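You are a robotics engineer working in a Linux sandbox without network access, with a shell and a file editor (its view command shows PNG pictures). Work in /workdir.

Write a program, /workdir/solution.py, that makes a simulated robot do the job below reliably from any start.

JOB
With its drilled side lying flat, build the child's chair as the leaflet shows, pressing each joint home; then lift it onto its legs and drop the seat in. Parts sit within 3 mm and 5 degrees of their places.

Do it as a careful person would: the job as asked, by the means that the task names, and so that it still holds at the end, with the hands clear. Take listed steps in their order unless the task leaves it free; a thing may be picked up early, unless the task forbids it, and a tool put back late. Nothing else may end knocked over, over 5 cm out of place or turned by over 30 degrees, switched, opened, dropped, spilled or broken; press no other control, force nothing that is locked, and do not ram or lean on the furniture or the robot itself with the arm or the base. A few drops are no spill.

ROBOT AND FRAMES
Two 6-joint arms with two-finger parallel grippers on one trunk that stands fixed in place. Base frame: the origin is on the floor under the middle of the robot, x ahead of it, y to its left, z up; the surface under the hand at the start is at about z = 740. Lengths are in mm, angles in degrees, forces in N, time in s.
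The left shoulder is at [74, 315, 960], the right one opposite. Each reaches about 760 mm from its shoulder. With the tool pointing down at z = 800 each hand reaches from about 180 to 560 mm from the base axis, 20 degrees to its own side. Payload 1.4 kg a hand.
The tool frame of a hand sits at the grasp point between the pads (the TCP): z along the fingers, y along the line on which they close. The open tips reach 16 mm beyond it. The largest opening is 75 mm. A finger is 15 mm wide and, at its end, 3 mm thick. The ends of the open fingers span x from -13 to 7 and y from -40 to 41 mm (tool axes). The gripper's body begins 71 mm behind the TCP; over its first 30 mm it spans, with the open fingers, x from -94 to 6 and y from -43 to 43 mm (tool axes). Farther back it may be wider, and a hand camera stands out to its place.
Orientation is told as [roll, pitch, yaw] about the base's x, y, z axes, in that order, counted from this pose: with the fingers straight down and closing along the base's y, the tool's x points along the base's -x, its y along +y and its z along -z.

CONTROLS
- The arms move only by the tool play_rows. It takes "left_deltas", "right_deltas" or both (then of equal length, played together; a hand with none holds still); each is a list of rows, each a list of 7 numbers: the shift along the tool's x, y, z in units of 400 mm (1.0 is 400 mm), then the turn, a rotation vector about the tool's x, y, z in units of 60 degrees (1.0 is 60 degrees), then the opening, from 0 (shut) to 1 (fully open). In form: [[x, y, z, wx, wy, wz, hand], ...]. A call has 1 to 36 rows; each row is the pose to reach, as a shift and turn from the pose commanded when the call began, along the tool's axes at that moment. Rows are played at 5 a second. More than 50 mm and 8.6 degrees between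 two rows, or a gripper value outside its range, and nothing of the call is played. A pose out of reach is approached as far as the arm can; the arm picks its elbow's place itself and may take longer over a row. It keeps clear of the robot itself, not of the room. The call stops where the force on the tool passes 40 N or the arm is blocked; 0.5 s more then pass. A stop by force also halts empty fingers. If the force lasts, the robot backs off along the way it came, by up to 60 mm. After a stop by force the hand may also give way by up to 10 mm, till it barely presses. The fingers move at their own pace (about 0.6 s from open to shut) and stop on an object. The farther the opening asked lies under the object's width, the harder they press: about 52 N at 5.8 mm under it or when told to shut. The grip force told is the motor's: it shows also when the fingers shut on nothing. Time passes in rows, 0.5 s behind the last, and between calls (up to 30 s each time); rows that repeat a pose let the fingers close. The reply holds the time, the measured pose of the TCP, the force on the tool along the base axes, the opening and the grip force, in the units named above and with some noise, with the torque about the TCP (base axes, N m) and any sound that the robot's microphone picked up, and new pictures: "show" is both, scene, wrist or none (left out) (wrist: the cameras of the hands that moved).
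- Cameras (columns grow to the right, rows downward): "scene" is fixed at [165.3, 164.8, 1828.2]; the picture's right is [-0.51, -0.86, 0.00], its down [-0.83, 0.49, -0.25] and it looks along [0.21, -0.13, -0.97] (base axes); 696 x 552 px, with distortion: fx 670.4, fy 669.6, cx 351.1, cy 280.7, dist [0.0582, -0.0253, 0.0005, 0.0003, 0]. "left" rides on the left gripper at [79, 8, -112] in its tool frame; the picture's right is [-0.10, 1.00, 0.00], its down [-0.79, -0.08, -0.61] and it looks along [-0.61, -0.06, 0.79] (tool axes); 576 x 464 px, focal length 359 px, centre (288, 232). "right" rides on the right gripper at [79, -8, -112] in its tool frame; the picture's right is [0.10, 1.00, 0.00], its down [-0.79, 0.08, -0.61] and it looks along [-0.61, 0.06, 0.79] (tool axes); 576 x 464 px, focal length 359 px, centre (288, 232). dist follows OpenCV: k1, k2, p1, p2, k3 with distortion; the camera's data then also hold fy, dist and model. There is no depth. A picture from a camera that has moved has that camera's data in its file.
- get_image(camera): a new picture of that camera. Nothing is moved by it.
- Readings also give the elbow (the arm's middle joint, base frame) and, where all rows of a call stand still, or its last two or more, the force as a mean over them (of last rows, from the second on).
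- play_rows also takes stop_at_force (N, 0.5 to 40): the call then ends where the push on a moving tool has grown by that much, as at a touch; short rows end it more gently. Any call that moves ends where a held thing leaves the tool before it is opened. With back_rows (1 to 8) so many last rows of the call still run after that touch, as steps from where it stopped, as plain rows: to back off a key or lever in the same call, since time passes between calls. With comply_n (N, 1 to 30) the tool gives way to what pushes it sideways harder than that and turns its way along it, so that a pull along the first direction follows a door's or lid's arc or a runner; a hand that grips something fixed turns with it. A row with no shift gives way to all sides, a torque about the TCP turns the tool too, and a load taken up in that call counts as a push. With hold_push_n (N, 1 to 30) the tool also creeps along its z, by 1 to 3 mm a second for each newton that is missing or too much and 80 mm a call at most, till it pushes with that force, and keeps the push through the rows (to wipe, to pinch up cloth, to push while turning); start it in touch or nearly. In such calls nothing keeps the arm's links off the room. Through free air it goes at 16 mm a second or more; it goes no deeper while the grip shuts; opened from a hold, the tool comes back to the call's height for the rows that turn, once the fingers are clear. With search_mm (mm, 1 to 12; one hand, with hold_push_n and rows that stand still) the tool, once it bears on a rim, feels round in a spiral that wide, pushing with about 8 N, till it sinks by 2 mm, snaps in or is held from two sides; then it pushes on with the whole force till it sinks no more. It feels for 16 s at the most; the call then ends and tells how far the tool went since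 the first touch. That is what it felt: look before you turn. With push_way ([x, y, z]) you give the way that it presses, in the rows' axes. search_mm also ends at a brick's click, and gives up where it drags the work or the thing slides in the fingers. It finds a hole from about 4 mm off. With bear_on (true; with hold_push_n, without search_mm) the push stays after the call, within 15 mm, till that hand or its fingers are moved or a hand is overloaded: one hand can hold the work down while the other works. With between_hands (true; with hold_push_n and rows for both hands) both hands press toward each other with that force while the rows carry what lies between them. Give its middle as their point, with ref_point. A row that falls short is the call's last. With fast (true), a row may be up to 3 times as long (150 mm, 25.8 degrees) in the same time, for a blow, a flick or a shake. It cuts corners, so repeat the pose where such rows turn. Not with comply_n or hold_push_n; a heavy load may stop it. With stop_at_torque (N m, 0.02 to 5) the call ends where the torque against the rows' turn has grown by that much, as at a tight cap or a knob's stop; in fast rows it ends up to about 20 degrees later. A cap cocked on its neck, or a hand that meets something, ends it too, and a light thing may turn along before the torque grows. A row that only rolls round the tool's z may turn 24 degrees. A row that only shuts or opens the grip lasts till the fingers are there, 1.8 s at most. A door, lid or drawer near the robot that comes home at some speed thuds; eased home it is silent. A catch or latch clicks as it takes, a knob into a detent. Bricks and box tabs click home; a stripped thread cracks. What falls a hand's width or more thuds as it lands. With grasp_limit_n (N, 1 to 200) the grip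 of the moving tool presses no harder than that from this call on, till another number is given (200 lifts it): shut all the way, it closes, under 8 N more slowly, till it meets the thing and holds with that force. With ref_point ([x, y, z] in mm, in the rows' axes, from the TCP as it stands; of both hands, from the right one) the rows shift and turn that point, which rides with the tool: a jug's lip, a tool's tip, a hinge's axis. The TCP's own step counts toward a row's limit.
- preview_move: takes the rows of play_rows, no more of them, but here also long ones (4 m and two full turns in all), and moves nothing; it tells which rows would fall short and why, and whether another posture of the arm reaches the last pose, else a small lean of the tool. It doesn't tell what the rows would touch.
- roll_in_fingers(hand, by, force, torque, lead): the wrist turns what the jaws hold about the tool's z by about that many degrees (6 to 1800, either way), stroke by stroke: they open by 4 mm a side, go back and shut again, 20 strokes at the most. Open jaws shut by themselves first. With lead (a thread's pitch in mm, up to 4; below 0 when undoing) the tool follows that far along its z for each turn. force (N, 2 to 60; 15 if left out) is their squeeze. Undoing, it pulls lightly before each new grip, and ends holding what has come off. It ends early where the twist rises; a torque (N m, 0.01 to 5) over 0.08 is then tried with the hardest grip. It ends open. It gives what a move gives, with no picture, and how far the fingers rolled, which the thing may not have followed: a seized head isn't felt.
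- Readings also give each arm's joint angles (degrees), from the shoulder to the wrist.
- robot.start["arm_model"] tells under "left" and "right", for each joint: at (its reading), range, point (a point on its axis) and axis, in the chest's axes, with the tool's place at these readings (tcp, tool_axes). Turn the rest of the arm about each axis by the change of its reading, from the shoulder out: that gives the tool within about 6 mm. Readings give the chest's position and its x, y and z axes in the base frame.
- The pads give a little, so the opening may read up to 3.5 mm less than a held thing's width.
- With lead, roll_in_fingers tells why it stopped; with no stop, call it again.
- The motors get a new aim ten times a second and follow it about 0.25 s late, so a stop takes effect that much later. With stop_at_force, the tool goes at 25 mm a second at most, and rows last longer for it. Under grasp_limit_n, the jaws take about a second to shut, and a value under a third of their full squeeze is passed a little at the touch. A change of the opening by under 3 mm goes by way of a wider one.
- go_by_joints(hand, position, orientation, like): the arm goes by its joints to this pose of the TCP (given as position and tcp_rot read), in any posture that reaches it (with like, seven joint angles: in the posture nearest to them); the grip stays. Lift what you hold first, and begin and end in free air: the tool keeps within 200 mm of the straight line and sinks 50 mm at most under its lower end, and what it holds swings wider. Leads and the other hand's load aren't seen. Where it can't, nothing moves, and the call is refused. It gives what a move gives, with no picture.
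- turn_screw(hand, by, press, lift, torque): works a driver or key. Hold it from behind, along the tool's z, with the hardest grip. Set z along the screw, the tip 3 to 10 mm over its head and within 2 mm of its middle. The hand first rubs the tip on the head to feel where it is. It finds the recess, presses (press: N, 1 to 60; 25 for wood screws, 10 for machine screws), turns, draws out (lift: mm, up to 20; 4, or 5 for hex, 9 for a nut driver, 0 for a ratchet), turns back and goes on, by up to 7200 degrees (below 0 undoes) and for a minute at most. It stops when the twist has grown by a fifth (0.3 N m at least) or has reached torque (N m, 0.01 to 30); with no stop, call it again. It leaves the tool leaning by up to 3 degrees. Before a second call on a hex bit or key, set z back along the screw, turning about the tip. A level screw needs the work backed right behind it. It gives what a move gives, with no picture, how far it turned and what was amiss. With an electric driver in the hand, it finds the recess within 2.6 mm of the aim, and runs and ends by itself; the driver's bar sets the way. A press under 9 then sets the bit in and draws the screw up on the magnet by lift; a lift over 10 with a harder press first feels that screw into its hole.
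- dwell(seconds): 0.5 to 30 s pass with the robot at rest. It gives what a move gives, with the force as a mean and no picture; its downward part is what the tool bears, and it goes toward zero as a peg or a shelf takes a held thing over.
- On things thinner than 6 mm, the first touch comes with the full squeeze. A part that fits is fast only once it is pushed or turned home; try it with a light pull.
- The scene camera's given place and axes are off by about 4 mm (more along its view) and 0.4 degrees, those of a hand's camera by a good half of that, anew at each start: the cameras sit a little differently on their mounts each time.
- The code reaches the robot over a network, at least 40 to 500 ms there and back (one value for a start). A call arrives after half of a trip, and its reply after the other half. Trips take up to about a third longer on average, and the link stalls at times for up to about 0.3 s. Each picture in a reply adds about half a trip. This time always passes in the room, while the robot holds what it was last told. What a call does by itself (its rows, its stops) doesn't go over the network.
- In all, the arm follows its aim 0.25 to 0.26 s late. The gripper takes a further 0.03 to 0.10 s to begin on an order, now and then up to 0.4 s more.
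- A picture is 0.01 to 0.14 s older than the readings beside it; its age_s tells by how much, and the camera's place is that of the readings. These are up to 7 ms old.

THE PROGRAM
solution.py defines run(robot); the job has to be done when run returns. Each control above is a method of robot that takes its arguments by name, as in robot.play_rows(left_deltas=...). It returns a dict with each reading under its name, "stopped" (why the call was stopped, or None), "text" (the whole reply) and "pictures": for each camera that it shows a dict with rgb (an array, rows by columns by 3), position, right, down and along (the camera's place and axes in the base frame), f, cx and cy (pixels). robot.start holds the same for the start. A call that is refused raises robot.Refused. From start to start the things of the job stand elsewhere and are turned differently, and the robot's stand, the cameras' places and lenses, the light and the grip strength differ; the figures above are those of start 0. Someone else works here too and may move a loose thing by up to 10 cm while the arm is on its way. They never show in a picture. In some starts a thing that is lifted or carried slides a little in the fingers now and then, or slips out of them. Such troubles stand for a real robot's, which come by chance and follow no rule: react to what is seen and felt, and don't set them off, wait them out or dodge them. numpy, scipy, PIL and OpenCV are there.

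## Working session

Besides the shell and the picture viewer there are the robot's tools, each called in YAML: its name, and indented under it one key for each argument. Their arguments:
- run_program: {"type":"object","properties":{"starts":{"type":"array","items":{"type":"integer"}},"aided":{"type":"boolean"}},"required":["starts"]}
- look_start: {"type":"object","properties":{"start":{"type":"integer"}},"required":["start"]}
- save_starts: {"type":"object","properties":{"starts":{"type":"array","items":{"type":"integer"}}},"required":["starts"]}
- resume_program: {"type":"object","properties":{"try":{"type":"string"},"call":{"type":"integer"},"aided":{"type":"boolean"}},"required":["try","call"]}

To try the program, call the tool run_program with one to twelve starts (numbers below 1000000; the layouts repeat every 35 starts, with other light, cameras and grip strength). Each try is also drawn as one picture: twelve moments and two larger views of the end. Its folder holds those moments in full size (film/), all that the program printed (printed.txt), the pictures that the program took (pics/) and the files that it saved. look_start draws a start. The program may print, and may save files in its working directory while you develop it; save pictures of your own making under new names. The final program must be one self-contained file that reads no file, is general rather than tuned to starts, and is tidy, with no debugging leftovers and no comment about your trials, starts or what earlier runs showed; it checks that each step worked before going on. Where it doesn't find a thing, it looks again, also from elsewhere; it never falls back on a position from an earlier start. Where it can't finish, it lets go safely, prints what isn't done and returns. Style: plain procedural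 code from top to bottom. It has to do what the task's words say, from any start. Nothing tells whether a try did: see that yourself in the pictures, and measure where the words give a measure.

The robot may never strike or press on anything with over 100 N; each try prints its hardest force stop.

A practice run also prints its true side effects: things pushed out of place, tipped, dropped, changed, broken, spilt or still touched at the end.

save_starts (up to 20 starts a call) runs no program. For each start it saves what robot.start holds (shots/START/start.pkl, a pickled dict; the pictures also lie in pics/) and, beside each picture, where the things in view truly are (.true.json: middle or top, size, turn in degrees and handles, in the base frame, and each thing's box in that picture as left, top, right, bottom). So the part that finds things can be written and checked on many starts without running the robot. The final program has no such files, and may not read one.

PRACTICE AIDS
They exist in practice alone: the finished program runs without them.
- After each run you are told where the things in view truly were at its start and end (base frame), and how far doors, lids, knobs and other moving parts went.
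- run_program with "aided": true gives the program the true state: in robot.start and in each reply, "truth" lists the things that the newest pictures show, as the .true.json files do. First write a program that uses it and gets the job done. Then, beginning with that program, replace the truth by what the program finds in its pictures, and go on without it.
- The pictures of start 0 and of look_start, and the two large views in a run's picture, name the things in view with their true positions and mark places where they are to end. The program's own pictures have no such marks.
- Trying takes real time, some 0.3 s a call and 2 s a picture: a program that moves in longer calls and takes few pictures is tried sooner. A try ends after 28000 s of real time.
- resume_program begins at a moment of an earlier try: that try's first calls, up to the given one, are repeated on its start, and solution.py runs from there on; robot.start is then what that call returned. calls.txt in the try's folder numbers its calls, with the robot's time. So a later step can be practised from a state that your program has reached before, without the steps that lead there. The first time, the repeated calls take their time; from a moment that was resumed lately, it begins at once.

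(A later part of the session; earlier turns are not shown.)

```bash
cd /workdir && cat src/d_vision.py src/c_belief.py
```

```text
# ---------------------------------------------------------------- seeing

FINGER_EDGES = np.array([[(7, 2.93, 9.2), (7, 6.51, -10.82)], [(7, 9.23, -18.48), (7, 21.17, -46.93)],
                         [(-44.2, 1.48, -30.29), (-26.27, 0.25, -10.71)]])
FINGER_SHADOW = 18
SEARCH_STAGES = (((1.3, 7), (0.5, 5)), ((0.6, 5), (0.25, 4), (0.1, 3)))


def above(x, limit, softness):
    return 0.5 + 0.5 * np.tanh((x - limit) / softness)


def sorted_pixels(camera, rgb):
    """Sorts the pixels by their colour relative to the green mat's."""
    logs = np.log(cv2.GaussianBlur(rgb.astype(np.float32), (0, 0), 0.9) + 6)
    tones = np.dstack([logs.mean(2), logs[..., 0] - logs[..., 1], logs[..., 1] - logs[..., 2]])
    lens, few = LENSES[camera], tones[::3, ::3].reshape(-1, 3)
    if lens["mat"] is None:
        green = few[(few[:, 2] - few[:, 1] > 0.22) & (few[:, 2] > -0.02)]
    else:
        green = few[(np.abs(few - lens["mat"]) < (0.7, 0.05, 0.06)).all(1)]
    if len(green) > 1500 or lens["mat"] is None:
        lens["mat"] = np.r_[np.percentile(green[:, 0], 60), np.median(green[:, 1:], axis=0)]
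    light, red, yellow = np.moveaxis(tones - lens["mat"].astype(np.float32), 2, 0)
    mat = (1 - above(red, 0.085, 0.04)) * above(light, -1.05, 0.15)
    pale = above(red + yellow, 0.23, 0.06) * (1 - mat) * above(light, -0.95, 0.15)
    dark = (1 - mat) * (1 - pale) * above(-light, 0.5, 0.15)
    dull = np.maximum(dark, 0.55 * (1 - mat) * (1 - pale) * above(-light, -0.15, 0.15))
    wood = pale * above(red + yellow, 0.37, 0.04)
    return {"rgb": rgb, "kinds": np.dstack([1 - mat, dark, pale, wood, dull]), "green": (mat > 0.5) & (np.abs(yellow) < 0.1)}


def make_view(camera, picture):
    view = {"camera": camera, "f": np.array([picture["f"], picture.get("fy", picture["f"])]),
            "dist": picture.get("dist", np.zeros(5)), "centre": np.array([picture["cx"], picture["cy"]]) - 0.5,
            "T": where(camera + " camera"), **sorted_pixels(camera, picture["rgb"])}
    rows, columns = view["rgb"].shape[:2]
    pixels = np.dstack(np.meshgrid(np.arange(3.5, columns, 8), np.arange(3.5, rows, 8)))
    rays = np.dstack([(pixels - view["centre"]) / view["f"], np.ones(pixels.shape[:2])])
    rays[..., :2] += (pixels - project(view, rays)) / view["f"]
    robot = present_arm("left") + present_arm("right") + [(np.eye(4), TRUNK)]
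    met = np.isfinite(cast(robot, view["T"][:3, 3], rays.reshape(-1, 3) @ view["T"][:3, :3].T)[0])
    view["hidden"] = cv2.resize(grown(met.reshape(rays.shape[:2]), 1).astype(np.uint8), (columns, rows)) > 0
    return view


def project(view, points):
    x, y = points[..., 0] / points[..., 2], points[..., 1] / points[..., 2]
    k1, k2, p1, p2, k3 = view["dist"]
    r = x * x + y * y
    s = 1 + r * (k1 + r * (k2 + r * k3)) + BELIEF["mean"][LENSES[view["camera"]]["at"]][0]
    return view["centre"] + view["f"] * np.stack([x * s + 2 * p1 * x * y + p2 * (r + 2 * x * x),
                                                  y * s + p1 * (r + 2 * y * y) + 2 * p2 * x * y], -1)


def in_picture(view, points):
    ahead = (points[..., 2] > 60) & (np.abs(points[..., :2]).max(-1) < points[..., 2])
    pixels = project(view, np.where(ahead[..., None], points, 1))
    return ahead & (pixels > 5).all(-1) & (pixels < np.array(view["rgb"].shape[1::-1]) - 6).all(-1), pixels


def sample(image, pixels):
    return cv2.remap(image, pixels.astype(np.float32), None, cv2.INTER_LINEAR, borderMode=cv2.BORDER_REPLICATE)


def cast(shapes, eye, rays):
    """For each ray: at what multiple of its length it first meets a solid, and that solid's colour."""
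    depth, colour = np.full(len(rays), np.inf), np.full(len(rays), MAT)
    units = rays / np.linalg.norm(rays, axis=1)[:, None]
    for T, solids in shapes:
        local_eye = apply(inv(T), eye)
        for s in solids:
            to = apply(T, s["middle"]) - eye
            beside = to @ to - s["radius"] ** 2
            near = np.flatnonzero(units @ to > np.sqrt(beside)) if beside > 0 else np.arange(len(rays))
            rate = (s["planes"][:, :3] @ T[:3, :3].T) @ rays[near].T + 1e-12
            t = -(s["planes"][:, :3] @ local_eye + s["planes"][:, 3])[:, None] / rate
            enter, leave = np.where(rate < 0, t, -np.inf).max(0), np.where(rate > 0, t, np.inf).min(0)
            hit = (enter < leave) & (enter > 0) & (enter < depth[near])
            depth[near[hit]], colour[near[hit]] = enter[hit], s["colour"]
    return depth, colour


def edge_points(name, eye, focal):
    """Rows of point, direction, colour and weight along the edges of a thing that face the eye."""
    rows = []
    for s in THINGS[name]["solids"]:
        if s["colour"] == OTHER:
            continue
        facing = (s["planes"][:, :3] @ eye + s["planes"][:, 3] > 0)[s["edges"][:, 2:]].sum(1)
        p, q = s["corners"][s["edges"][(facing == 1) | (facing == 2) & (len(s["planes"]) == 6), :2].T]
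        length = np.linalg.norm(q - p, axis=1)
        pixels = length * focal / np.maximum(np.linalg.norm((p + q) / 2 - eye, axis=1), 120)
        counts = (pixels / np.clip(pixels / 12, 3, 7)).astype(int) + 1
        k = np.repeat(np.arange(len(p)), counts)
        t = (np.arange(len(k)) - (np.cumsum(counts) - counts)[k] + 0.5) / counts[k]
        t /= t + (1 - t) * np.clip(np.linalg.norm(q - eye, axis=1) / np.linalg.norm(p - eye, axis=1), 0.4, 2.5)[k]
        rows.append(np.c_[p[k] + t[:, None] * (q - p)[k], ((q - p) / length[:, None])[k], np.full(len(k), s["colour"]),
                          (np.minimum(pixels / 8, np.sqrt(pixels / 8)) / counts)[k]])
    return np.vstack(rows)


def outline(view, names):
    """The points of these things at which the picture should show a change of colour."""
    camera = where(view["camera"] + " camera")
    rows = []
    for k, name in enumerate(names):
        M = inv(camera) @ where(name)
        E = edge_points(name, inv(M)[:3, 3], view["f"][0])
        if is_dowel(name) and THINGS[name]["parent"] in ARMS:
            E = E[apply(THINGS[name]["T"], E[:, :3])[:, 2] > FINGER_SHADOW]
        rows.append(np.c_[apply(M, E[:, :3]), E[:, 3:6] @ M[:3, :3].T, E[:, 6:], np.full(len(E), k)])
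    E = np.vstack(rows)
    E = E[in_picture(view, E[:, :3])[0]]
    X = E[:, :3]
    pixels = project(view, X)
    normals = (project(view, X + E[:, 3:6]) - pixels)[:, ::-1] * (1, -1)
    normals /= np.linalg.norm(normals, axis=1)[:, None] + 1e-9
    aside = np.pad(normals, ((0, 0), (0, 1))) * X[:, 2:] / view["f"][0]
    rays = np.vstack([X + k * aside for k in (0, -3, -0.2, 0.2, 3, -6, 6)]) @ camera[:3, :3].T
    shapes = [(where(n), THINGS[n]["solids"]) for n in bodies() if n != "room"] + present_arm("left") + present_arm("right")
    depth, colour = (a.reshape(7, -1) for a in cast(shapes, camera[:3, 3], rays))
    own = colour == E[:, 6]
    beyond = np.where(own[2], colour[3], colour[2])
    good = ((depth[0] > 1 - 0.5 / X[:, 2]) & (colour[1] == colour[2]) & (colour[3] == colour[4]) & (own[2] != own[3])
            & (colour != OTHER).all(0) & ((E[:, 6] != CARD) | (beyond == MAT)))
    normals[own[3]] *= -1
    kind = np.where(E[:, 6] == DARK, 4, np.where(beyond == CARD, 3, 2))
    found = {"X": X, "pixels": pixels, "normals": normals, "kind": kind, "weight": E[:, 7], "owner": E[:, 8].astype(int)}
    return {key: value[good] for key, value in found.items()}


def pixel_rates(view, X, ways):
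    """How far points move in the picture, along the given ways, with a small motion in the camera's frame."""
    g = np.c_[ways, -(ways * X[:, :2]).sum(1) / X[:, 2]] * view["f"][0] / X[:, 2:]
    return np.c_[g, np.cross(X, g)]


def find_edges(view, pixels, normals, kind, reach):
    """How far along each normal the colour kind ends, and whether such an end was found."""
    t = np.arange(-2 * reach - 8, 2 * reach + 9) / 2
    lines = pixels[:, None] + t[:, None] * normals[:, None]
    along, each = (normals[:, ::-1] * (1, -1))[:, None], np.arange(len(pixels))
    own = sample(view["kinds"], lines)[each, :, kind]
    rgb = view["rgb"].astype(np.float32)
    rgb = np.mean([sample(rgb, lines + k * along) for k in (-1.5, -0.5, 0.5, 1.5)], axis=0)
    fit = own[:, 3:-13] * (1 - own[:, 13:-3])
    slope = np.linalg.norm(rgb[:, 10:-6] - rgb[:, 6:-10], axis=2)
    slope = np.minimum(slope / (slope * (fit > 0.3) + 1e-3).max(1)[:, None], 1)
    best = (np.minimum(fit, 0.5) * (0.5 + slope) * (1 - 0.3 * (t[8:-8] / reach) ** 2)).argmax(1)
    around = rgb[each[:, None], best[:, None] + np.arange(17)]
    change = around[:, 12:15].mean(1) - around[:, 2:5].mean(1)
    steep = np.einsum("ntc,nc->nt", around[:, 4:-2] - around[:, 2:-4], change)
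    steep = np.maximum(steep - 0.3 * steep.max(1)[:, None], 0)
    return t[best + 8] + steep @ np.arange(-2.5, 3, 0.5) / (steep.sum(1) + 1e-9), fit[each, best] > 0.3


def rough_match(view, line, root, unsure, stages):
    """Tries random changes of the unknowns, root @ z, and gives the z whose outline fits best."""
    some = np.argsort(RANDOM.random(len(unsure)) / np.minimum(unsure, 5) ** 2)[:220]
    X, pixels, normals, kind, owner, weight = (line[key][some] for key in ("X", "pixels", "normals", "kind", "owner", "weight"))
    motion = root[:-3].reshape(-1, 6, root.shape[1])[owner]
    rates = np.stack([np.einsum("ni,nij->jn", pixel_rates(view, X, np.tile(way, (len(X), 1))), motion)
                      for way in np.eye(2)], -1)
    best, each = np.zeros((1, root.shape[1])), np.arange(len(X))
    for width, step in stages:
        tries = np.repeat(best, 1500 // len(best), axis=0)
        tries = np.vstack([best, tries + width * RANDOM.normal(size=tries.shape) * RANDOM.uniform(0.2, 1.3, (len(tries), 1))])
        at = pixels + np.tensordot(tries, rates, 1)
        inside, outside = (sample(view["kinds"], at + s * step * normals)[:, each, kind] for s in (-1, 1))
        best = tries[np.argsort(-(inside * (1 - outside)) @ weight)[:12]]
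    return best[0]


def match(view, names):
    """Fits the unknowns to a picture. Gives the new mean and covariance, for each thing in sight the
    share of its outline that was found, and the things that took a random search. The belief is left as it was."""
    prior, cov = BELIEF["mean"].copy(), BELIEF["cov"]
    camera, lens = view["camera"] + " camera", LENSES[view["camera"]]["at"]
    result, rough = (prior, cov, {}), []
    for round_ in range(9):
        line = outline(view, names)
        n = len(line["X"])
        if n < 6:
            break
        into, own = adjoint(inv(where(camera))), sensitivity(camera)
        G = np.vstack([into @ (sensitivity(name) - own) for name in names] + [np.eye(len(prior))[lens]])
        S = G @ cov @ G.T
        A = np.zeros((n, len(G)))
        A[np.arange(n)[:, None], 6 * line["owner"][:, None] + np.arange(6)] = pixel_rates(view, line["X"], line["normals"])
        A[:, -3:] = np.c_[((line["pixels"] - view["centre"]) * line["normals"]).sum(1), line["kind"] == 4, line["kind"] < 4]
        unsure = np.sqrt(((A @ S) * A).sum(1))
        if round_ == 0:
            reach = int(np.clip(3 * np.sort(unsure)[-4] + 2, 4, 14))
            rough = [name for k, name in enumerate(names) if (unsure[line["owner"] == k] > 5).sum() > 3]
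        if rough and round_ < 2:
            values, vectors = np.linalg.eigh(S)
            values, vectors = values[values > 1e-11], vectors[:, values > 1e-11]
            z = rough_match(view, line, vectors * np.sqrt(values), unsure, SEARCH_STAGES[round_])
            BELIEF["mean"] = BELIEF["mean"] + cov @ G.T @ (vectors / np.sqrt(values)) @ z
            continue
        offsets, found = find_edges(view, line["pixels"], line["normals"], line["kind"], reach)
        offsets -= A[:, -2:] @ BELIEF["mean"][lens][1:]
        misfit, total = offsets, offsets + A @ G @ (BELIEF["mean"] - prior)
        noise = np.hypot(0.45, 0.15 * view["f"][0] / line["X"][:, 2])
        for k in range(8):
            w = found * line["weight"] / noise ** 2 / (1 + (misfit / np.maximum(reach / 1.5 ** k, 1.5 * noise)) ** 2) ** 2
            H = A.T @ (A * w[:, None])
            gain = np.linalg.inv(np.eye(len(S)) + H @ S)
            pull = gain @ (A.T @ (w * total))
            misfit = total - A @ S @ pull
        BELIEF["mean"] = prior + cov @ G.T @ pull
        hits = found & (np.abs(misfit) < 2.5 * noise)
        result = (BELIEF["mean"], cov - cov @ G.T @ gain @ H @ G @ cov,
                  {name: np.r_[hits[line["owner"] == k], 1, 1].mean() for k, name in enumerate(names) if (line["owner"] == k).sum() >= 6})
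        moved = np.percentile(np.abs(offsets - misfit), 98)
        if reach <= 4 and moved < 2:
            break
        reach = int(np.clip(2 * moved, max(reach // 2, 3), reach))
    BELIEF["mean"] = prior
    return *result, rough


def best_match(view, names):
    """Tries again where a fit that hangs on chance leaves something unexplained."""
    fits = [match(view, names)]
    while len(fits) < 3 and any(fits[-1][2].get(name, 0) < 0.75 for name in fits[-1][3]):
        fits.append(match(view, names))
    return max(fits, key=lambda fit: sum(share - 0.5 for share in fit[2].values()))[:3]


def adopt(mean, cov):
    BELIEF.update(mean=mean, cov=(cov + cov.T) / 2)
    for thing in THINGS.values():
        thing["T"] = thing["T"] @ twist(mean[thing["at"]])
        mean[thing["at"]] = 0


def track(view, names=None):
    """Learns from the things that the picture shows about where they are expected.
    Gives the share of each one's outline that was found."""
    names, shares = names or parts_known(), {}
    while names:
        mean, cov, seen = best_match(view, names)
        shares.update(seen)
        poor = [name for name in seen if seen[name] < 0.5]
        if all(is_dowel(name) and THINGS[name]["parent"] not in ARMS for name in poor) and len(poor) < len(seen):
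            adopt(mean, cov)
            break
        names = [name for name in seen if name not in poor and not (is_dowel(name) and THINGS[name]["parent"] in poor)]
    view["T"] = where(view["camera"] + " camera")
    for name in shares:
        THINGS[name]["suspect"] |= shares[name] < 0.15 and THINGS[name]["parent"] is None
    trace_view(view, shares)  #DEV
    return shares


def sight_fingers(view):
    """Finds how a hand's camera sits on its mount from the outline of the fingers."""
    hand = view["camera"]
    prior, cov, at = BELIEF["mean"].copy(), BELIEF["cov"], THINGS[hand + " camera"]["at"]
    lines = np.array([(np.linspace(a, b, 12)[::s] + (0, ARMS[hand]["gap"] / 2, 0)) * (1, s, 1)
                      for s in (-1, 1) for a, b in FINGER_EDGES])
    for reach in (18, 12, 8, 5, 3, 3):
        X = apply(inv(where(hand + " camera")) @ where(hand), lines)
        pixels = project(view, X)
        normals = np.repeat((pixels[:, -1] - pixels[:, 0])[:, ::-1] * (1, -1), 12, axis=0)
        normals /= np.linalg.norm(normals, axis=1)[:, None]
        offsets, found = find_edges(view, pixels.reshape(-1, 2), normals, np.zeros(len(normals), int), reach)
        A = -pixel_rates(view, X.reshape(-1, 3), normals)[found]
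        noise = np.diag(0.6 * (1 + (offsets[found] * 4 / reach) ** 2))
        gain = cov[:, at] @ A.T @ np.linalg.inv(A @ cov[at, at] @ A.T + noise)
        BELIEF["mean"] = prior + gain @ (offsets[found] + A @ BELIEF["mean"][at])
    if (found & (np.abs(offsets) < 0.7)).sum() >= 30:
        adopt(BELIEF["mean"], cov - gain @ A @ cov[at])
        return True
    BELIEF["mean"] = prior
    return False


# ---------------------------------------------------------------- what is known

THINGS = {}
ARMS = {}
LENSES = {}
BELIEF = {"mean": np.zeros(0), "cov": np.zeros((0, 0))}
NO_BURDEN = (np.zeros(3), 0.0)
WOBBLE = np.array([0.06, 0.04, 0.05, 0.12, 0.1, 0.1]) * DEG


def spread(mm, degrees):
    return np.r_[np.broadcast_to(mm, 3), np.broadcast_to(degrees, 3) * DEG]


def lying(mm, degrees):
    return spread((mm, mm, 0.1), (0.03, 0.03, degrees))


def add_unknowns(sigma):
    n = len(BELIEF["mean"])
    BELIEF["mean"] = np.pad(BELIEF["mean"], (0, len(sigma)))
    BELIEF["cov"] = np.pad(BELIEF["cov"], (0, len(sigma)))
    BELIEF["cov"][n:, n:] = np.diag(np.square(sigma))
    return slice(n, n + len(sigma))


def true_joints(hand, q, slack=0.0):
    return q + error_terms(hand, q, slack) @ BELIEF["mean"][ARMS[hand]["at"]]


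def where(name):
    """The pose in the base frame of a thing, a hand or a camera."""
    if name is None:
        return np.eye(4)
    if name in ARMS:
        arm = ARMS[name]
        return where(name + " base") @ forward(name, arm["q"] + arm["terms"] @ BELIEF["mean"][arm["at"]])
    thing = THINGS[name]
    return where(thing["parent"]) @ thing["T"] @ twist(BELIEF["mean"][thing["at"]])


def sensitivity(name):
    """How a pose moves, about the base's origin, with each unknown."""
    if name is None:
        return np.zeros((6, len(BELIEF["mean"])))
    if name in ARMS:
        arm = ARMS[name]
        J = sensitivity(name + " base")
        frames = chain(name, arm["q"] + arm["terms"] @ BELIEF["mean"][arm["at"]])
        J[:, arm["at"]] += adjoint(where(name + " base")) @ screws(frames) @ arm["terms"]
        return J
    J = sensitivity(THINGS[name]["parent"])
    J[:, THINGS[name]["at"]] += adjoint(where(name))
    return J


def loosen(name, sigma, frame=None):
    """Allows for an unknown motion of a thing, along and about the axes of a frame."""
    T, at = where(name), THINGS[name]["at"]
    A = adjoint(inv(T) @ (shift(*T[:3, 3]) if frame is None else frame)) * sigma
    BELIEF["cov"][at, at] += A @ A.T


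def put(name, T, sigma, parent=None, solids=()):
    """Enters a thing at a pose relative to its parent, forgetting where it was."""
    if name not in THINGS:
        THINGS[name] = {"at": add_unknowns(np.zeros(6)), "solids": solids}
    at = THINGS[name]["at"]
    THINGS[name].update(T=T, parent=parent, lost=False, suspect=False)
    BELIEF["mean"][at] = BELIEF["cov"][at] = BELIEF["cov"][:, at] = 0
    loosen(name, sigma)


def attach(name, parent):
    """From now on the thing moves with this parent."""
    T, thing = where(name), THINGS[name]
    A = adjoint(inv(T)) @ (sensitivity(name) - sensitivity(parent))
    BELIEF["cov"][thing["at"]] = A @ BELIEF["cov"]
    BELIEF["cov"][:, thing["at"]] = BELIEF["cov"] @ A.T
    thing.update(T=inv(where(parent)) @ T, parent=parent)


def relabel(name, S):
    """Turns the frame of a symmetric thing within the thing."""
    A, at = adjoint(inv(S)), THINGS[name]["at"]
    BELIEF["cov"][at] = A @ BELIEF["cov"][at]
    BELIEF["cov"][:, at] = BELIEF["cov"][:, at] @ A.T
    THINGS[name]["T"] = THINGS[name]["T"] @ S


def doubt(name, other, point):
    """The standard deviations of a point of one thing relative to another, along the base's axes."""
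    J = (adjoint(shift(*-point)) @ (sensitivity(name) - sensitivity(other)))[:3]
    return np.sqrt(np.abs(np.diag(J @ BELIEF["cov"] @ J.T)))


def rides_on(name, carrier):
    while name in THINGS and name != carrier:
        name = THINGS[name]["parent"]
    return name == carrier


def is_dowel(name):
    return THINGS[name]["solids"] is DOWEL


def bodies():
    return [name for name, thing in THINGS.items() if thing["solids"] and not thing["lost"]]


def parts_known():
    return [name for name in bodies() if THINGS[name]["solids"][0]["colour"] != OTHER]


def arm_shapes(hand, q, gap):
    """The (pose, solids) pairs of an arm at these true joint angles; the gripper's body comes first."""
    base = where(hand + " base")
    frames = [base @ T for T in chain(hand, q)]
    return [(frames[k], LINKS[k]) for k in (6, 3, 2, 1)] + fingers(frames[6], gap)


def present_arm(hand):
    arm = ARMS[hand]
    return arm_shapes(hand, arm["q"] + arm["terms"] @ BELIEF["mean"][arm["at"]], arm["gap"])


def joints_for(hand, T):
    """The joint readings at which the tool truly has this pose."""
    q = inverse(hand, inv(where(hand + " base")) @ T)
    return 2 * q - true_joints(hand, q)


def read_pose(reply, hand):
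    R = Rotation.from_euler("xyz", reply[hand + "_tcp_rot"], degrees=True).as_matrix()
    return pose(R @ rot(1, np.pi), reply[hand + "_position"])


def take_readings(reply):
    for hand, arm in ARMS.items():
        q = inverse(hand, read_pose(reply, hand))
        moved = q - arm["q"]
        keep = np.exp(-np.abs(moved).max() / (15 * DEG)) * (0.8 if np.abs(moved).max() > 0.3 * DEG else 0.97)
        last = slice(arm["at"].stop - 6, arm["at"].stop)
        BELIEF["mean"][last] *= keep
        BELIEF["cov"][last] *= keep
        BELIEF["cov"][:, last] *= keep
        BELIEF["cov"][last, last] += np.diag(WOBBLE ** 2) * (1 - keep ** 2)
        slack = np.clip(arm["slack"] - moved / (0.13 * DEG), -1, 1)
        arm.update(q=q, slack=slack, terms=error_terms(hand, q, slack), gap=reply[hand + "_finger_gap"],
                   force=np.array(reply.get(hand + "_mean force", reply[hand + "_force"])))


def begin_belief(start):
    scene = start["pictures"]["scene"]
    axes = Rotation.from_matrix(np.transpose([scene["right"], scene["down"], scene["along"]])).as_matrix()
    put("scene camera", pose(axes, scene["position"]), spread(5, 0.4))
    put("trunk", np.eye(4), np.zeros(6), solids=TRUNK)
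    for hand in SIDE:
        q = inverse(hand, read_pose(start, hand))
        sigma = np.r_[1, 1, 1, 2.5, 2.5, 2.5, 0, 0.06, 0.06, 0.4, 0.4, 0.4, [0.08] * 6, [0.25] * 6] * DEG
        at = add_unknowns(np.r_[sigma, WOBBLE])
        BELIEF["mean"][at][12:18] = np.array([0.13, 0, 0, 0.1, 0.05, 0.05]) * DEG
        ARMS[hand] = {"at": at, "q": q, "aim": q, "slack": np.zeros(6), "bias": np.zeros(6), "opening": 75.0,
                      "holds": None, "adrift": False, "burden": NO_BURDEN}
        put(hand + " base", np.eye(4), np.zeros(6))
        loosen(hand + " base", spread(6, (0.5, 0.5, 0.1)), shift(*shoulder(hand)))
    take_readings(start)
    for hand in SIDE:
        put(hand + " camera", camera_mount(hand), spread(2.3, 0.15), hand)
    for camera in ("scene", "left", "right"):
        LENSES[camera] = {"at": add_unknowns([0.002, 0.4, 0.3]), "mat": None}
```

```bash
cd /workdir && cat src/e_motion.py src/b_arm.py
```

```text
# ---------------------------------------------------------------- keeping clear

REST = {hand: np.array([60 * s, -25, 85, 70, 0, 0]) * DEG for hand, s in SIDE.items()}
LEVERS = np.array([550, 550, 450, 300, 250, 170])


def placed(shapes):
    """Solids with their poses and bounding boxes, ready for collision tests."""
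    pairs = [(T, s) for T, solids in shapes for s in solids]
    corners = [apply(T, s["corners"]) for T, s in pairs]
    return pairs, np.array([c.min(0) for c in corners]).reshape(-1, 3), np.array([c.max(0) for c in corners]).reshape(-1, 3)


def gap_between(these, those, enough):
    """The least distance between two sets of placed solids, if it is under enough."""
    least = enough
    boxes = np.maximum(these[1][:, None] - those[2], those[1] - these[2][:, None]).max(2)
    for i, j in np.argwhere(boxes < enough):
        if boxes[i, j] < least and least > 0:
            (A, a), (B, b) = these[0][i], those[0][j]
            for M, points, planes in ((inv(B) @ A, a["points"], b["planes"]), (inv(A) @ B, b["points"], a["planes"])):
                planes = planes @ M
                least = min(least, (planes[:, :3] @ points.T + planes[:, 3:]).max(0).min())
    return least


def obstacles(hand, ignore="", parked=False, more=()):
    """All that an arm has to keep clear of, with the other arm as it stands or as it is parked."""
    shapes = [(where(n), THINGS[n]["solids"]) for n in bodies() if not rides_on(n, ignore) and not rides_on(n, hand)]
    other = PARTNER[hand]
    return placed(shapes + list(more) + (arm_shapes(other, REST[other], 0) if parked else present_arm(other)))


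def cargo(carrier):
    """What rides on a hand or a part, the part included, in the carrier's frame."""
    back = inv(where(carrier))
    return [(back @ where(n), THINGS[n]["solids"]) for n in bodies() if rides_on(n, carrier)]


def clearance(hand, q, around, enough, load=(), opening=None):
    """How far the arm at these readings, with its load, stays from the obstacles and the table.
    The fingers and the load may come nearer than the rest, so they count as farther off."""
    wrist, tcp = ((T[:3, 3] - shoulder(hand)) @ rot(2, q[0]) for T in chain(hand, q)[5:])
    if leeway(q) < 0 or wrist[0] < 60 or np.linalg.norm(tcp) < 180:
        return -1.0
    shapes = arm_shapes(hand, true_joints(hand, q), ARMS[hand]["gap"] if opening is None else opening)
    carried = [(shapes[0][0] @ T, solids) for T, solids in load]
    least = gap_between(placed(carried), placed(shapes[1:4]), enough) if carried else enough
    if q[2] > 115 * DEG:
        least = gap_between(placed(shapes[:1]), placed(shapes[3:4]), least)
    for mine, grace in ((placed(shapes[:4]), 0), (placed(shapes[4:] + carried), 7)):
        least = grace + gap_between(mine, around, min(least - grace, mine[1][:, 2].min() - TABLE))
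        if least <= grace:
            return -1.0
    return least


def sag(hand, q, point, weight):
    """How far the soft joints give under a weight at a point of the tool's frame."""
    frames = chain(hand, q)
    return torques(frames, apply(frames[6], point), -UP * weight) / STIFFNESS


def overload(hand, q, point, weight):
    """Over 1 where a weight holds the tool so far below its aim that no call may end there."""
    if weight < 4:
        return 0
    return (apart(forward(hand, q), forward(hand, q - sag(hand, q, point, weight))) / MOST_LAG).max()


def wrench(hand, q, point, weight):
    """The torque, in N mm, with which a weight tries to turn between the pads."""
    return abs(np.cross(point, forward(hand, q)[2, :3])[1]) * weight if weight > 2 else 0


def sweep(a, b):
    """About how far the hand moves between two sets of joint angles."""
    return np.linalg.norm((b - a) * LEVERS, axis=-1)


def joint_line(a, b, step):
    return np.linspace(a, b, int(sweep(a, b) / step) + 2)


def connect(start, goal, free, hints, rounds):
    """Grows random trees of free joint angles from both ends till they meet. Gives the way, or None."""
    trees = [[[start]], [[goal]]]

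    def grow(tree, target):
        way = tree[np.argmin(sweep(np.array([way[-1] for way in tree]), target))]
        for q in joint_line(way[-1], target, 20)[1:]:
            if not free(q):
                return way, False
            way = way + [q]
            tree.append(way)
        return way, True

    for k in range(rounds):
        mine, other = trees[k % 2], trees[1 - k % 2]
        target = mine[RANDOM.integers(len(mine))][-1] + RANDOM.normal(size=6) * RANDOM.choice((25, 80, 200)) / LEVERS
        size = len(mine)
        way, _ = grow(mine, np.clip(hints[k] if k < len(hints) else target, LOW + DEG, HIGH - DEG))
        if len(mine) > size:
            back, met = grow(other, way[-1])
            if met:
                return (way + back[-2::-1])[::1 - 2 * (k % 2)]
    return None


def shortened(way, free):
    """The corners that are left of a way when all are cut that can be."""
    way = np.vstack([way[0]] + [joint_line(a, b, 21)[1:] for a, b in zip(way, way[1:])])
    corners = [0]
    while corners[-1] < len(way) - 1:
        i = corners[-1]
        leaps = np.unique(np.geomspace(1, len(way) - 1 - i, 9).round().astype(int))[::-1]
        corners.append(next(i + n for n in leaps if n == 1 or all(map(free, RANDOM.permutation(joint_line(way[i], way[i + n], 20))))))
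    return way[corners]


def find_way(hand, start, goal, around, load, burden, opening):
    """Joint angles to pass through, so that an arm and its load get to the goal without touching; or None."""
    ends = [(q, clearance(hand, q, around, 30, load, opening)) for q in (start, goal)]
    if ends[1][1] < 0:
        return None
    most_wrench = max(100, wrench(hand, start, *burden), wrench(hand, goal, *burden)) + 50

    def free(q):
        need = min([margin] + [room - 2 + margin / 200 * sweep(q, end) for end, room in ends])
        return (wrench(hand, q, *burden) < most_wrench and overload(hand, q, *burden) < 1.4
                and (need <= 0 or clearance(hand, q, around, max(need, 8), load, opening) >= need))

    hints = [inverse(hand, shift(0, 0, height) @ forward(hand, q)) for height in (50, 120, 220) for q in (start, goal)]
    for margin, rounds in ((28, 250), (20, 500), (14, 1500)):
        way = connect(start, goal, free, [goal, start] + hints + [REST[hand]] * 2, rounds)
        if way:
            ways = [shortened(way, free)]
            if len(ways[0]) > 2:
                ways.append(shortened(ways[0][::-1], free)[::-1])
            return list(min(ways, key=lambda way: (sweep(way[:-1], way[1:]) + 100).sum())[1:])
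    return None


def route(hand, goal):
    arm = ARMS[hand]
    way = find_way(hand, np.clip(arm["q"], LOW, HIGH), goal, obstacles(hand), cargo(hand), arm["burden"], max(arm["gap"], arm["opening"]))
    if way is None:
        raise Mishap(f"the {hand} arm finds no free way")
    return way


# ---------------------------------------------------------------- moving

TREMOR = np.array([0.35, 0.75, -0.8, 0.55, -0.5, 0.55]) * DEG
SETTLING_ROWS = 5
HEARD = {"snap": False, "pop": False}


def rows_along(hand, way, pace):
    """Joint aims along a way, at most pace mm apart at the tool, setting off and arriving gently."""
    fine = np.vstack([joint_line(a, b, 20) for a, b in zip(way, way[1:])])
    poses = [forward(hand, q) for q in fine]
    steps = [max(d, a / DEG * 5.8) for d, a in map(apart, poses, poses[1:])]
    gone = np.r_[0, np.cumsum(np.maximum(steps, np.abs(np.diff(fine, axis=0)).max(1) / DEG * 5))]
    n = int(gone[-1] / pace + min(2.5, gone[-1] / 8)) + 1
    speed = np.minimum(np.minimum(np.arange(n), np.arange(n)[::-1]) + 0.6, 2.5)
    return np.array([np.interp(np.cumsum(speed) / speed.sum() * gone[-1], gone, joint) for joint in fine.T]).T


def play(robot, aims, show="none", **options):
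    """Plays joint aims for one hand or both. Gives the last reply; its "short" tells whether it ended early."""
    for hand in aims:
        if ARMS[hand]["adrift"]:
            reset_aim(robot, hand)
    longest = max(len(rows) for rows in aims.values())
    for first in range(0, longest, 36):
        deltas = {}
        for hand, rows in aims.items():
            arm = ARMS[hand]
            part = [rows[min(k, len(rows) - 1)] for k in range(first, min(first + 36, longest))]
            back = inv(forward(hand, arm["aim"]))
            deltas[hand + "_deltas"] = [(untwist(back @ forward(hand, q)) / spread(400, 60)).tolist() + [arm["opening"] / 75]
                                        for q in part]
            arm["aim"] = part[-1]
        reply = robot.play_rows(show=show if first + 36 >= longest else "none", **deltas, **options)
        take_readings(reply)
        for sound in HEARD:
            HEARD[sound] |= sound in reply["text"]
        reply["short"] = bool(reply["stopped"]) or "out of reach" in reply["text"]
        if reply["short"]:
            for hand in aims:
                ARMS[hand].update(aim=ARMS[hand]["q"] - sag(hand, ARMS[hand]["q"], *ARMS[hand]["burden"]), adrift=True)
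            break
    return reply


def aim_at(hand, q):
    """The aim at which the joints come to rest at these readings, under the hand's burden."""
    return np.clip(q + ARMS[hand]["bias"] - sag(hand, q, *ARMS[hand]["burden"]), LOW + np.array([1, 1, -6, 1, 1, 1]) * DEG, HIGH - DEG)


def has_lost(hand):
    arm = ARMS[hand]
    return arm["holds"] and arm["gap"] < arm["width"] - 3


def feel_hold(hand):
    if has_lost(hand):
        raise Mishap(f"{ARMS[hand]['holds']} has slipped out of the fingers")


def reset_aim(robot, hand):
    """Rows count from the commanded pose, which a stop leaves uncertain; this commands it outright."""
    arm = ARMS[hand]
    T = forward(hand, arm["aim"])
    angles = Rotation.from_matrix(T[:3, :3] @ rot(1, -np.pi)).as_euler("xyz", degrees=True)
    with contextlib.suppress(robot.Refused):
        reply = robot.go_by_joints(hand=hand, position=T[:3, 3].tolist(), orientation=angles.tolist())
        take_readings(reply)
        arm["adrift"] = bool(reply["stopped"])


def in_calls(hand, rows):
    """Cuts aims into calls that end where the load does not overtax the arm, hurrying through where it does."""
    burden = ARMS[hand]["burden"]
    easy = np.array([k + 1 for k, q in enumerate(rows) if overload(hand, q + sag(hand, q, *burden), *burden) < 0.95] + [len(rows)])
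    first = 0
    while first < len(rows):
        last = max(easy[easy > first][0], max(easy[easy <= first + 36], default=0))
        places = np.linspace(first - 1, last - 1, min(last - first, 36) + 1)[1:]
        yield np.array([np.interp(places, np.arange(len(rows)), joint) for joint in np.transpose(rows)]).T
        first = last


def travel(robot, hand, goal, show="none"):
    for _ in range(3):
        way, rows = [ARMS[hand]["q"]] + route(hand, goal), [ARMS[hand]["aim"]]
        pace = 38 / (1 + ARMS[hand]["burden"][1] / 5) if ARMS[hand]["holds"] else 44
        for a, b in zip(way, way[1:]):
            rows.extend(rows_along(hand, rows[-1:] + [aim_at(hand, q) for q in joint_line(a, b, 80)[1:]], pace))
        calls = list(in_calls(hand, rows[1:] + rows[-1:] * SETTLING_ROWS * (show != "none")))
        for call in calls:
            reply = play(robot, {hand: call}, show if call is calls[-1] else "none")
            if reply["short"]:
                break
        else:
            return reply
        feel_hold(hand)
    raise Mishap(f"the {hand} arm is held up on its way")


def park(robot, hand):
    if np.abs(ARMS[hand]["q"] - REST[hand]).max() > 5 * DEG:
        travel(robot, hand, REST[hand])


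def straight(hand, T, pace):
    """Aims that take the tool straight to a pose, by about pace mm a row."""
    A = forward(hand, ARMS[hand]["aim"])
    v = untwist(inv(A) @ forward(hand, aim_at(hand, joints_for(hand, T))))
    n = int((np.linalg.norm(v[:3]) + 200 * np.linalg.norm(v[3:])) / pace) + 2
    return [inverse(hand, A @ twist(v * k / n)) for k in range(1, n + 1)]


def trembling(rows):
    """Adds a dying tremor, which works the joints loose from their friction."""
    sizes = [1.3] * len(rows) + [1.2, 1.1, 1.0, 0.8, 0]
    rows = rows + rows[-1:] * 5
    return [q + TREMOR * size * (-1) ** (len(rows) - k) for k, (q, size) in enumerate(zip(rows, sizes))]


def glide(robot, hand, T, show="none", pace=14):
    rows = straight(hand, T, pace)
    return play(robot, {hand: rows + rows[-1:] * (show != "none")}, show)


def ease(robot, hand, T, show="none", learn=0.0, pace=7):
    """Goes straight and exactly to a pose. In free air it may learn from how far off the joints end."""
    goal, learn = joints_for(hand, T), learn * min(1, 0.35 + ARMS[hand]["burden"][1] / 3)
    reply = play(robot, {hand: trembling(straight(hand, T, pace))}, show)
    if not reply["short"]:
        ARMS[hand]["bias"] = np.clip(ARMS[hand]["bias"] + learn * (goal - ARMS[hand]["q"]), -5 * DEG, 5 * DEG)
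    note('ease', hand, where(hand)[:3, 3] - T[:3, 3], (ARMS[hand]['q'] - goal) / DEG, 'bias', ARMS[hand]['bias'] / DEG, 'F', ARMS[hand]['force'])  #DEV
    return reply


def stir(robot, hand, T, point, radius):
    """Bears down lightly through a point of the load and feels round a pose in a widening spiral."""
    give = sag(hand, ARMS[hand]["q"], apply(inv(where(hand)), point), 1.8)
    poses = [shift(*rot(2, 0.8 * k)[:, 0] * radius * min(k / 22, (27 - k) / 5)) @ T for k in range(28)]
    play(robot, {hand: trembling(straight(hand, T, 7) + [aim_at(hand, joints_for(hand, P)) + give for P in poses])})


def set_jaws(robot, hand, opening):
    ARMS[hand]["opening"] = min(opening, 75)
    return play(robot, {hand: [ARMS[hand]["aim"]] * 2})


def press(robot, hand, point, force):
    """Presses straight down through a point that the hand or its load already touches, and lets up again."""
    arm = ARMS[hand]
    rest, give = arm["aim"], sag(hand, arm["q"], apply(inv(where(hand)), point), force)
    rows = list(rows_along(hand, [rest, rest + give / max(1, np.abs(give / MOST_GIVE).max())], 25))
    play(robot, {hand: rows + rows[-1:] * 5})
    felt = arm["force"][2]
    note('press', force, arm['force'], where(hand)[:3, 3])  #DEV
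    play(robot, {hand: rows_along(hand, [arm["aim"], rest], 30)})
    return felt


# ---------------------------------------------------------------- the arms

SIDE = {"left": 1, "right": -1}
PARTNER = {"left": "right", "right": "left"}
AXES = (2, 1, 1, 1, 0, 2)
LOW = np.array([-148, -88, 22, -88, -88, -118]) * DEG
HIGH = np.array([148, 118, 175, 88, 88, 118]) * DEG
STIFFNESS = np.array([80, 80, 80, 10, 10, 10]) * 1000.0
MOST_GIVE = np.array([9.5, 9.5, 9.5, 11.8, 11.8, 11.8]) * DEG
MOST_LAG = np.array([70, 14.5 * DEG])
TCP = np.array([44, 0, 166.3])
MASSES = ((1, 1.3, (0, 0, 132)), (2, 0.9, (-55, 0, 122)), (3, 0.45, (-30, 0, 55)),
          (4, 0.35, (0, 0, 10)), (5, 0.6, (10, 0, 75)))
LINKS = {1: [box(36, 36, (0, 230)), box(45, 48, (215, 305))],
         2: [box((-95, -25), 36, (-30, 280))],
         3: [box((-72, 32), 34, (-32, 42)), box((-102, 32), 32, (42, 106))],
         6: [box((-76, -12), 32, (-196, -101)), box((-94, 6), 48, (-101, -69)), box((-16, 100), 14, (-132, -114)),
             box((70, 104), 24, (-138, -104))]}
FINGERS = {s: [solid([(x, s * y, z) for x, z, thick in ((7, 16, 2.5), (-4, 16, 2.5), (7, -15, 7.5), (-30, -15, 7.5))
                      for y in (0, thick)], OTHER),
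               solid([(x, s * y, z) for x, z, thick in ((7, -15, 7.5), (-30, -15, 7.5), (7, -53, 24), (-66, -53, 24),
                                                        (7, -69, 24), (-80, -69, 24)) for y in (0, thick)], OTHER)]
           for s in (-1, 1)}
FINGERS[-1].append(box((-10, 8), (0, 38), (-76, -63)))
TRUNK = [box((-80, 160), 450, (795, 872)), box((-90, 14), 55, (872, 1700))]


def shoulder(hand):
    return np.array([60.0, 300 * SIDE[hand], 960])


def fingers(T, gap):
    return [(T @ shift(0, s * gap / 2, 0), FINGERS[s]) for s in (-1, 1)]


def chain(hand, q):
    """The frames of the six links and of the tool."""
    frames = [pose(rot(2, q[0]), shoulder(hand))]
    for k, offset in enumerate(((20, 0, 0), (0, 0, 264), (-60, 0, 245), (0, 0, 74), (0, 0, 0)), 1):
        frames.append(frames[-1] @ pose(rot(AXES[k], q[k]), offset))
    return frames + [frames[-1] @ shift(*TCP)]


def forward(hand, q):
    return chain(hand, q)[6]


def inverse(hand, T):
    """Joint angles for a tool pose; a pose too far away gives a stretched elbow."""
    w = T[:3, 3] - T[:3, :3] @ TCP - shoulder(hand)
    swing = np.arctan2(w[1], w[0])
    M = rot(2, -swing) @ T[:3, :3]
    pitch = np.arctan2(M[0, 2], M[2, 2]) % (2 * np.pi)
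    r, h = np.hypot(w[0], w[1]) - 20 - 74 * np.sin(pitch), w[2] - 74 * np.cos(pitch)
    fore = np.hypot(60, 245)
    bend = np.arccos(np.clip((r * r + h * h - 264 ** 2 - fore ** 2) / (2 * 264 * fore), -1, 1))
    upper = np.arctan2(r, h) - np.arctan2(fore * np.sin(bend), 264 + fore * np.cos(bend))
    elbow = bend + np.arctan2(60, 245)
    return np.array([swing, upper, elbow, pitch - upper - elbow,
                     -np.arcsin(np.clip(M[1, 2], -1, 1)), np.arctan2(M[1, 0], M[1, 1])])


def leeway(q):
    """How far the joint nearest to its end is from it."""
    return min((q - LOW).min(), (HIGH - q).min())


def screws(frames):
    """The small motion about the base's origin that each joint makes, as columns."""
    frames = np.array(frames[:6])
    axes, points = frames[np.arange(6), :3, AXES].T, frames[:, :3, 3].T
    return np.vstack([points[[1, 2, 0]] * axes[[2, 0, 1]] - points[[2, 0, 1]] * axes[[1, 2, 0]], axes])


def torques(frames, point, force):
    return screws(frames).T @ np.r_[force, np.cross(point, force)]


def error_terms(hand, q, slack):
    """The true joint angles are the readings plus these terms times an arm's unknowns:
    offset, sag, backlash, scale error and a remainder that changes from move to move."""
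    frames = chain(hand, q)
    motions, weight = screws(frames), np.zeros(6)
    for k, kg, centre in MASSES:
        x, y, _ = apply(frames[k], centre)
        weight[:k + 1] += kg * 0.00981 * np.dot((-1, -y, x), motions[2:5, :k + 1])
    return np.tile(np.eye(6), 5) * np.concatenate([np.ones(6), weight, np.clip(slack + weight / 0.05, -1, 1), q, np.ones(6)])


def camera_mount(hand):
    s = SIDE[hand]
    axes = [[-0.0975 * s, 0.9952, 0], [-0.7869, -0.0771 * s, -0.6123], [-0.6094, -0.0597 * s, 0.7906]]
    return pose(Rotation.from_matrix(np.transpose(axes)).as_matrix(), (79.1, 7.8 * s, -111.5))


def tool_pose(point, yaw, lean, roll=0.0):
    """Lean 0 points the fingers down, a quarter turn points them level along yaw."""
    return pose(rot(2, yaw) @ rot(1, np.pi - lean) @ rot(2, roll), point)


def bearing(hand, point):
    d = point - shoulder(hand)
    return np.arctan2(d[1], d[0])
```

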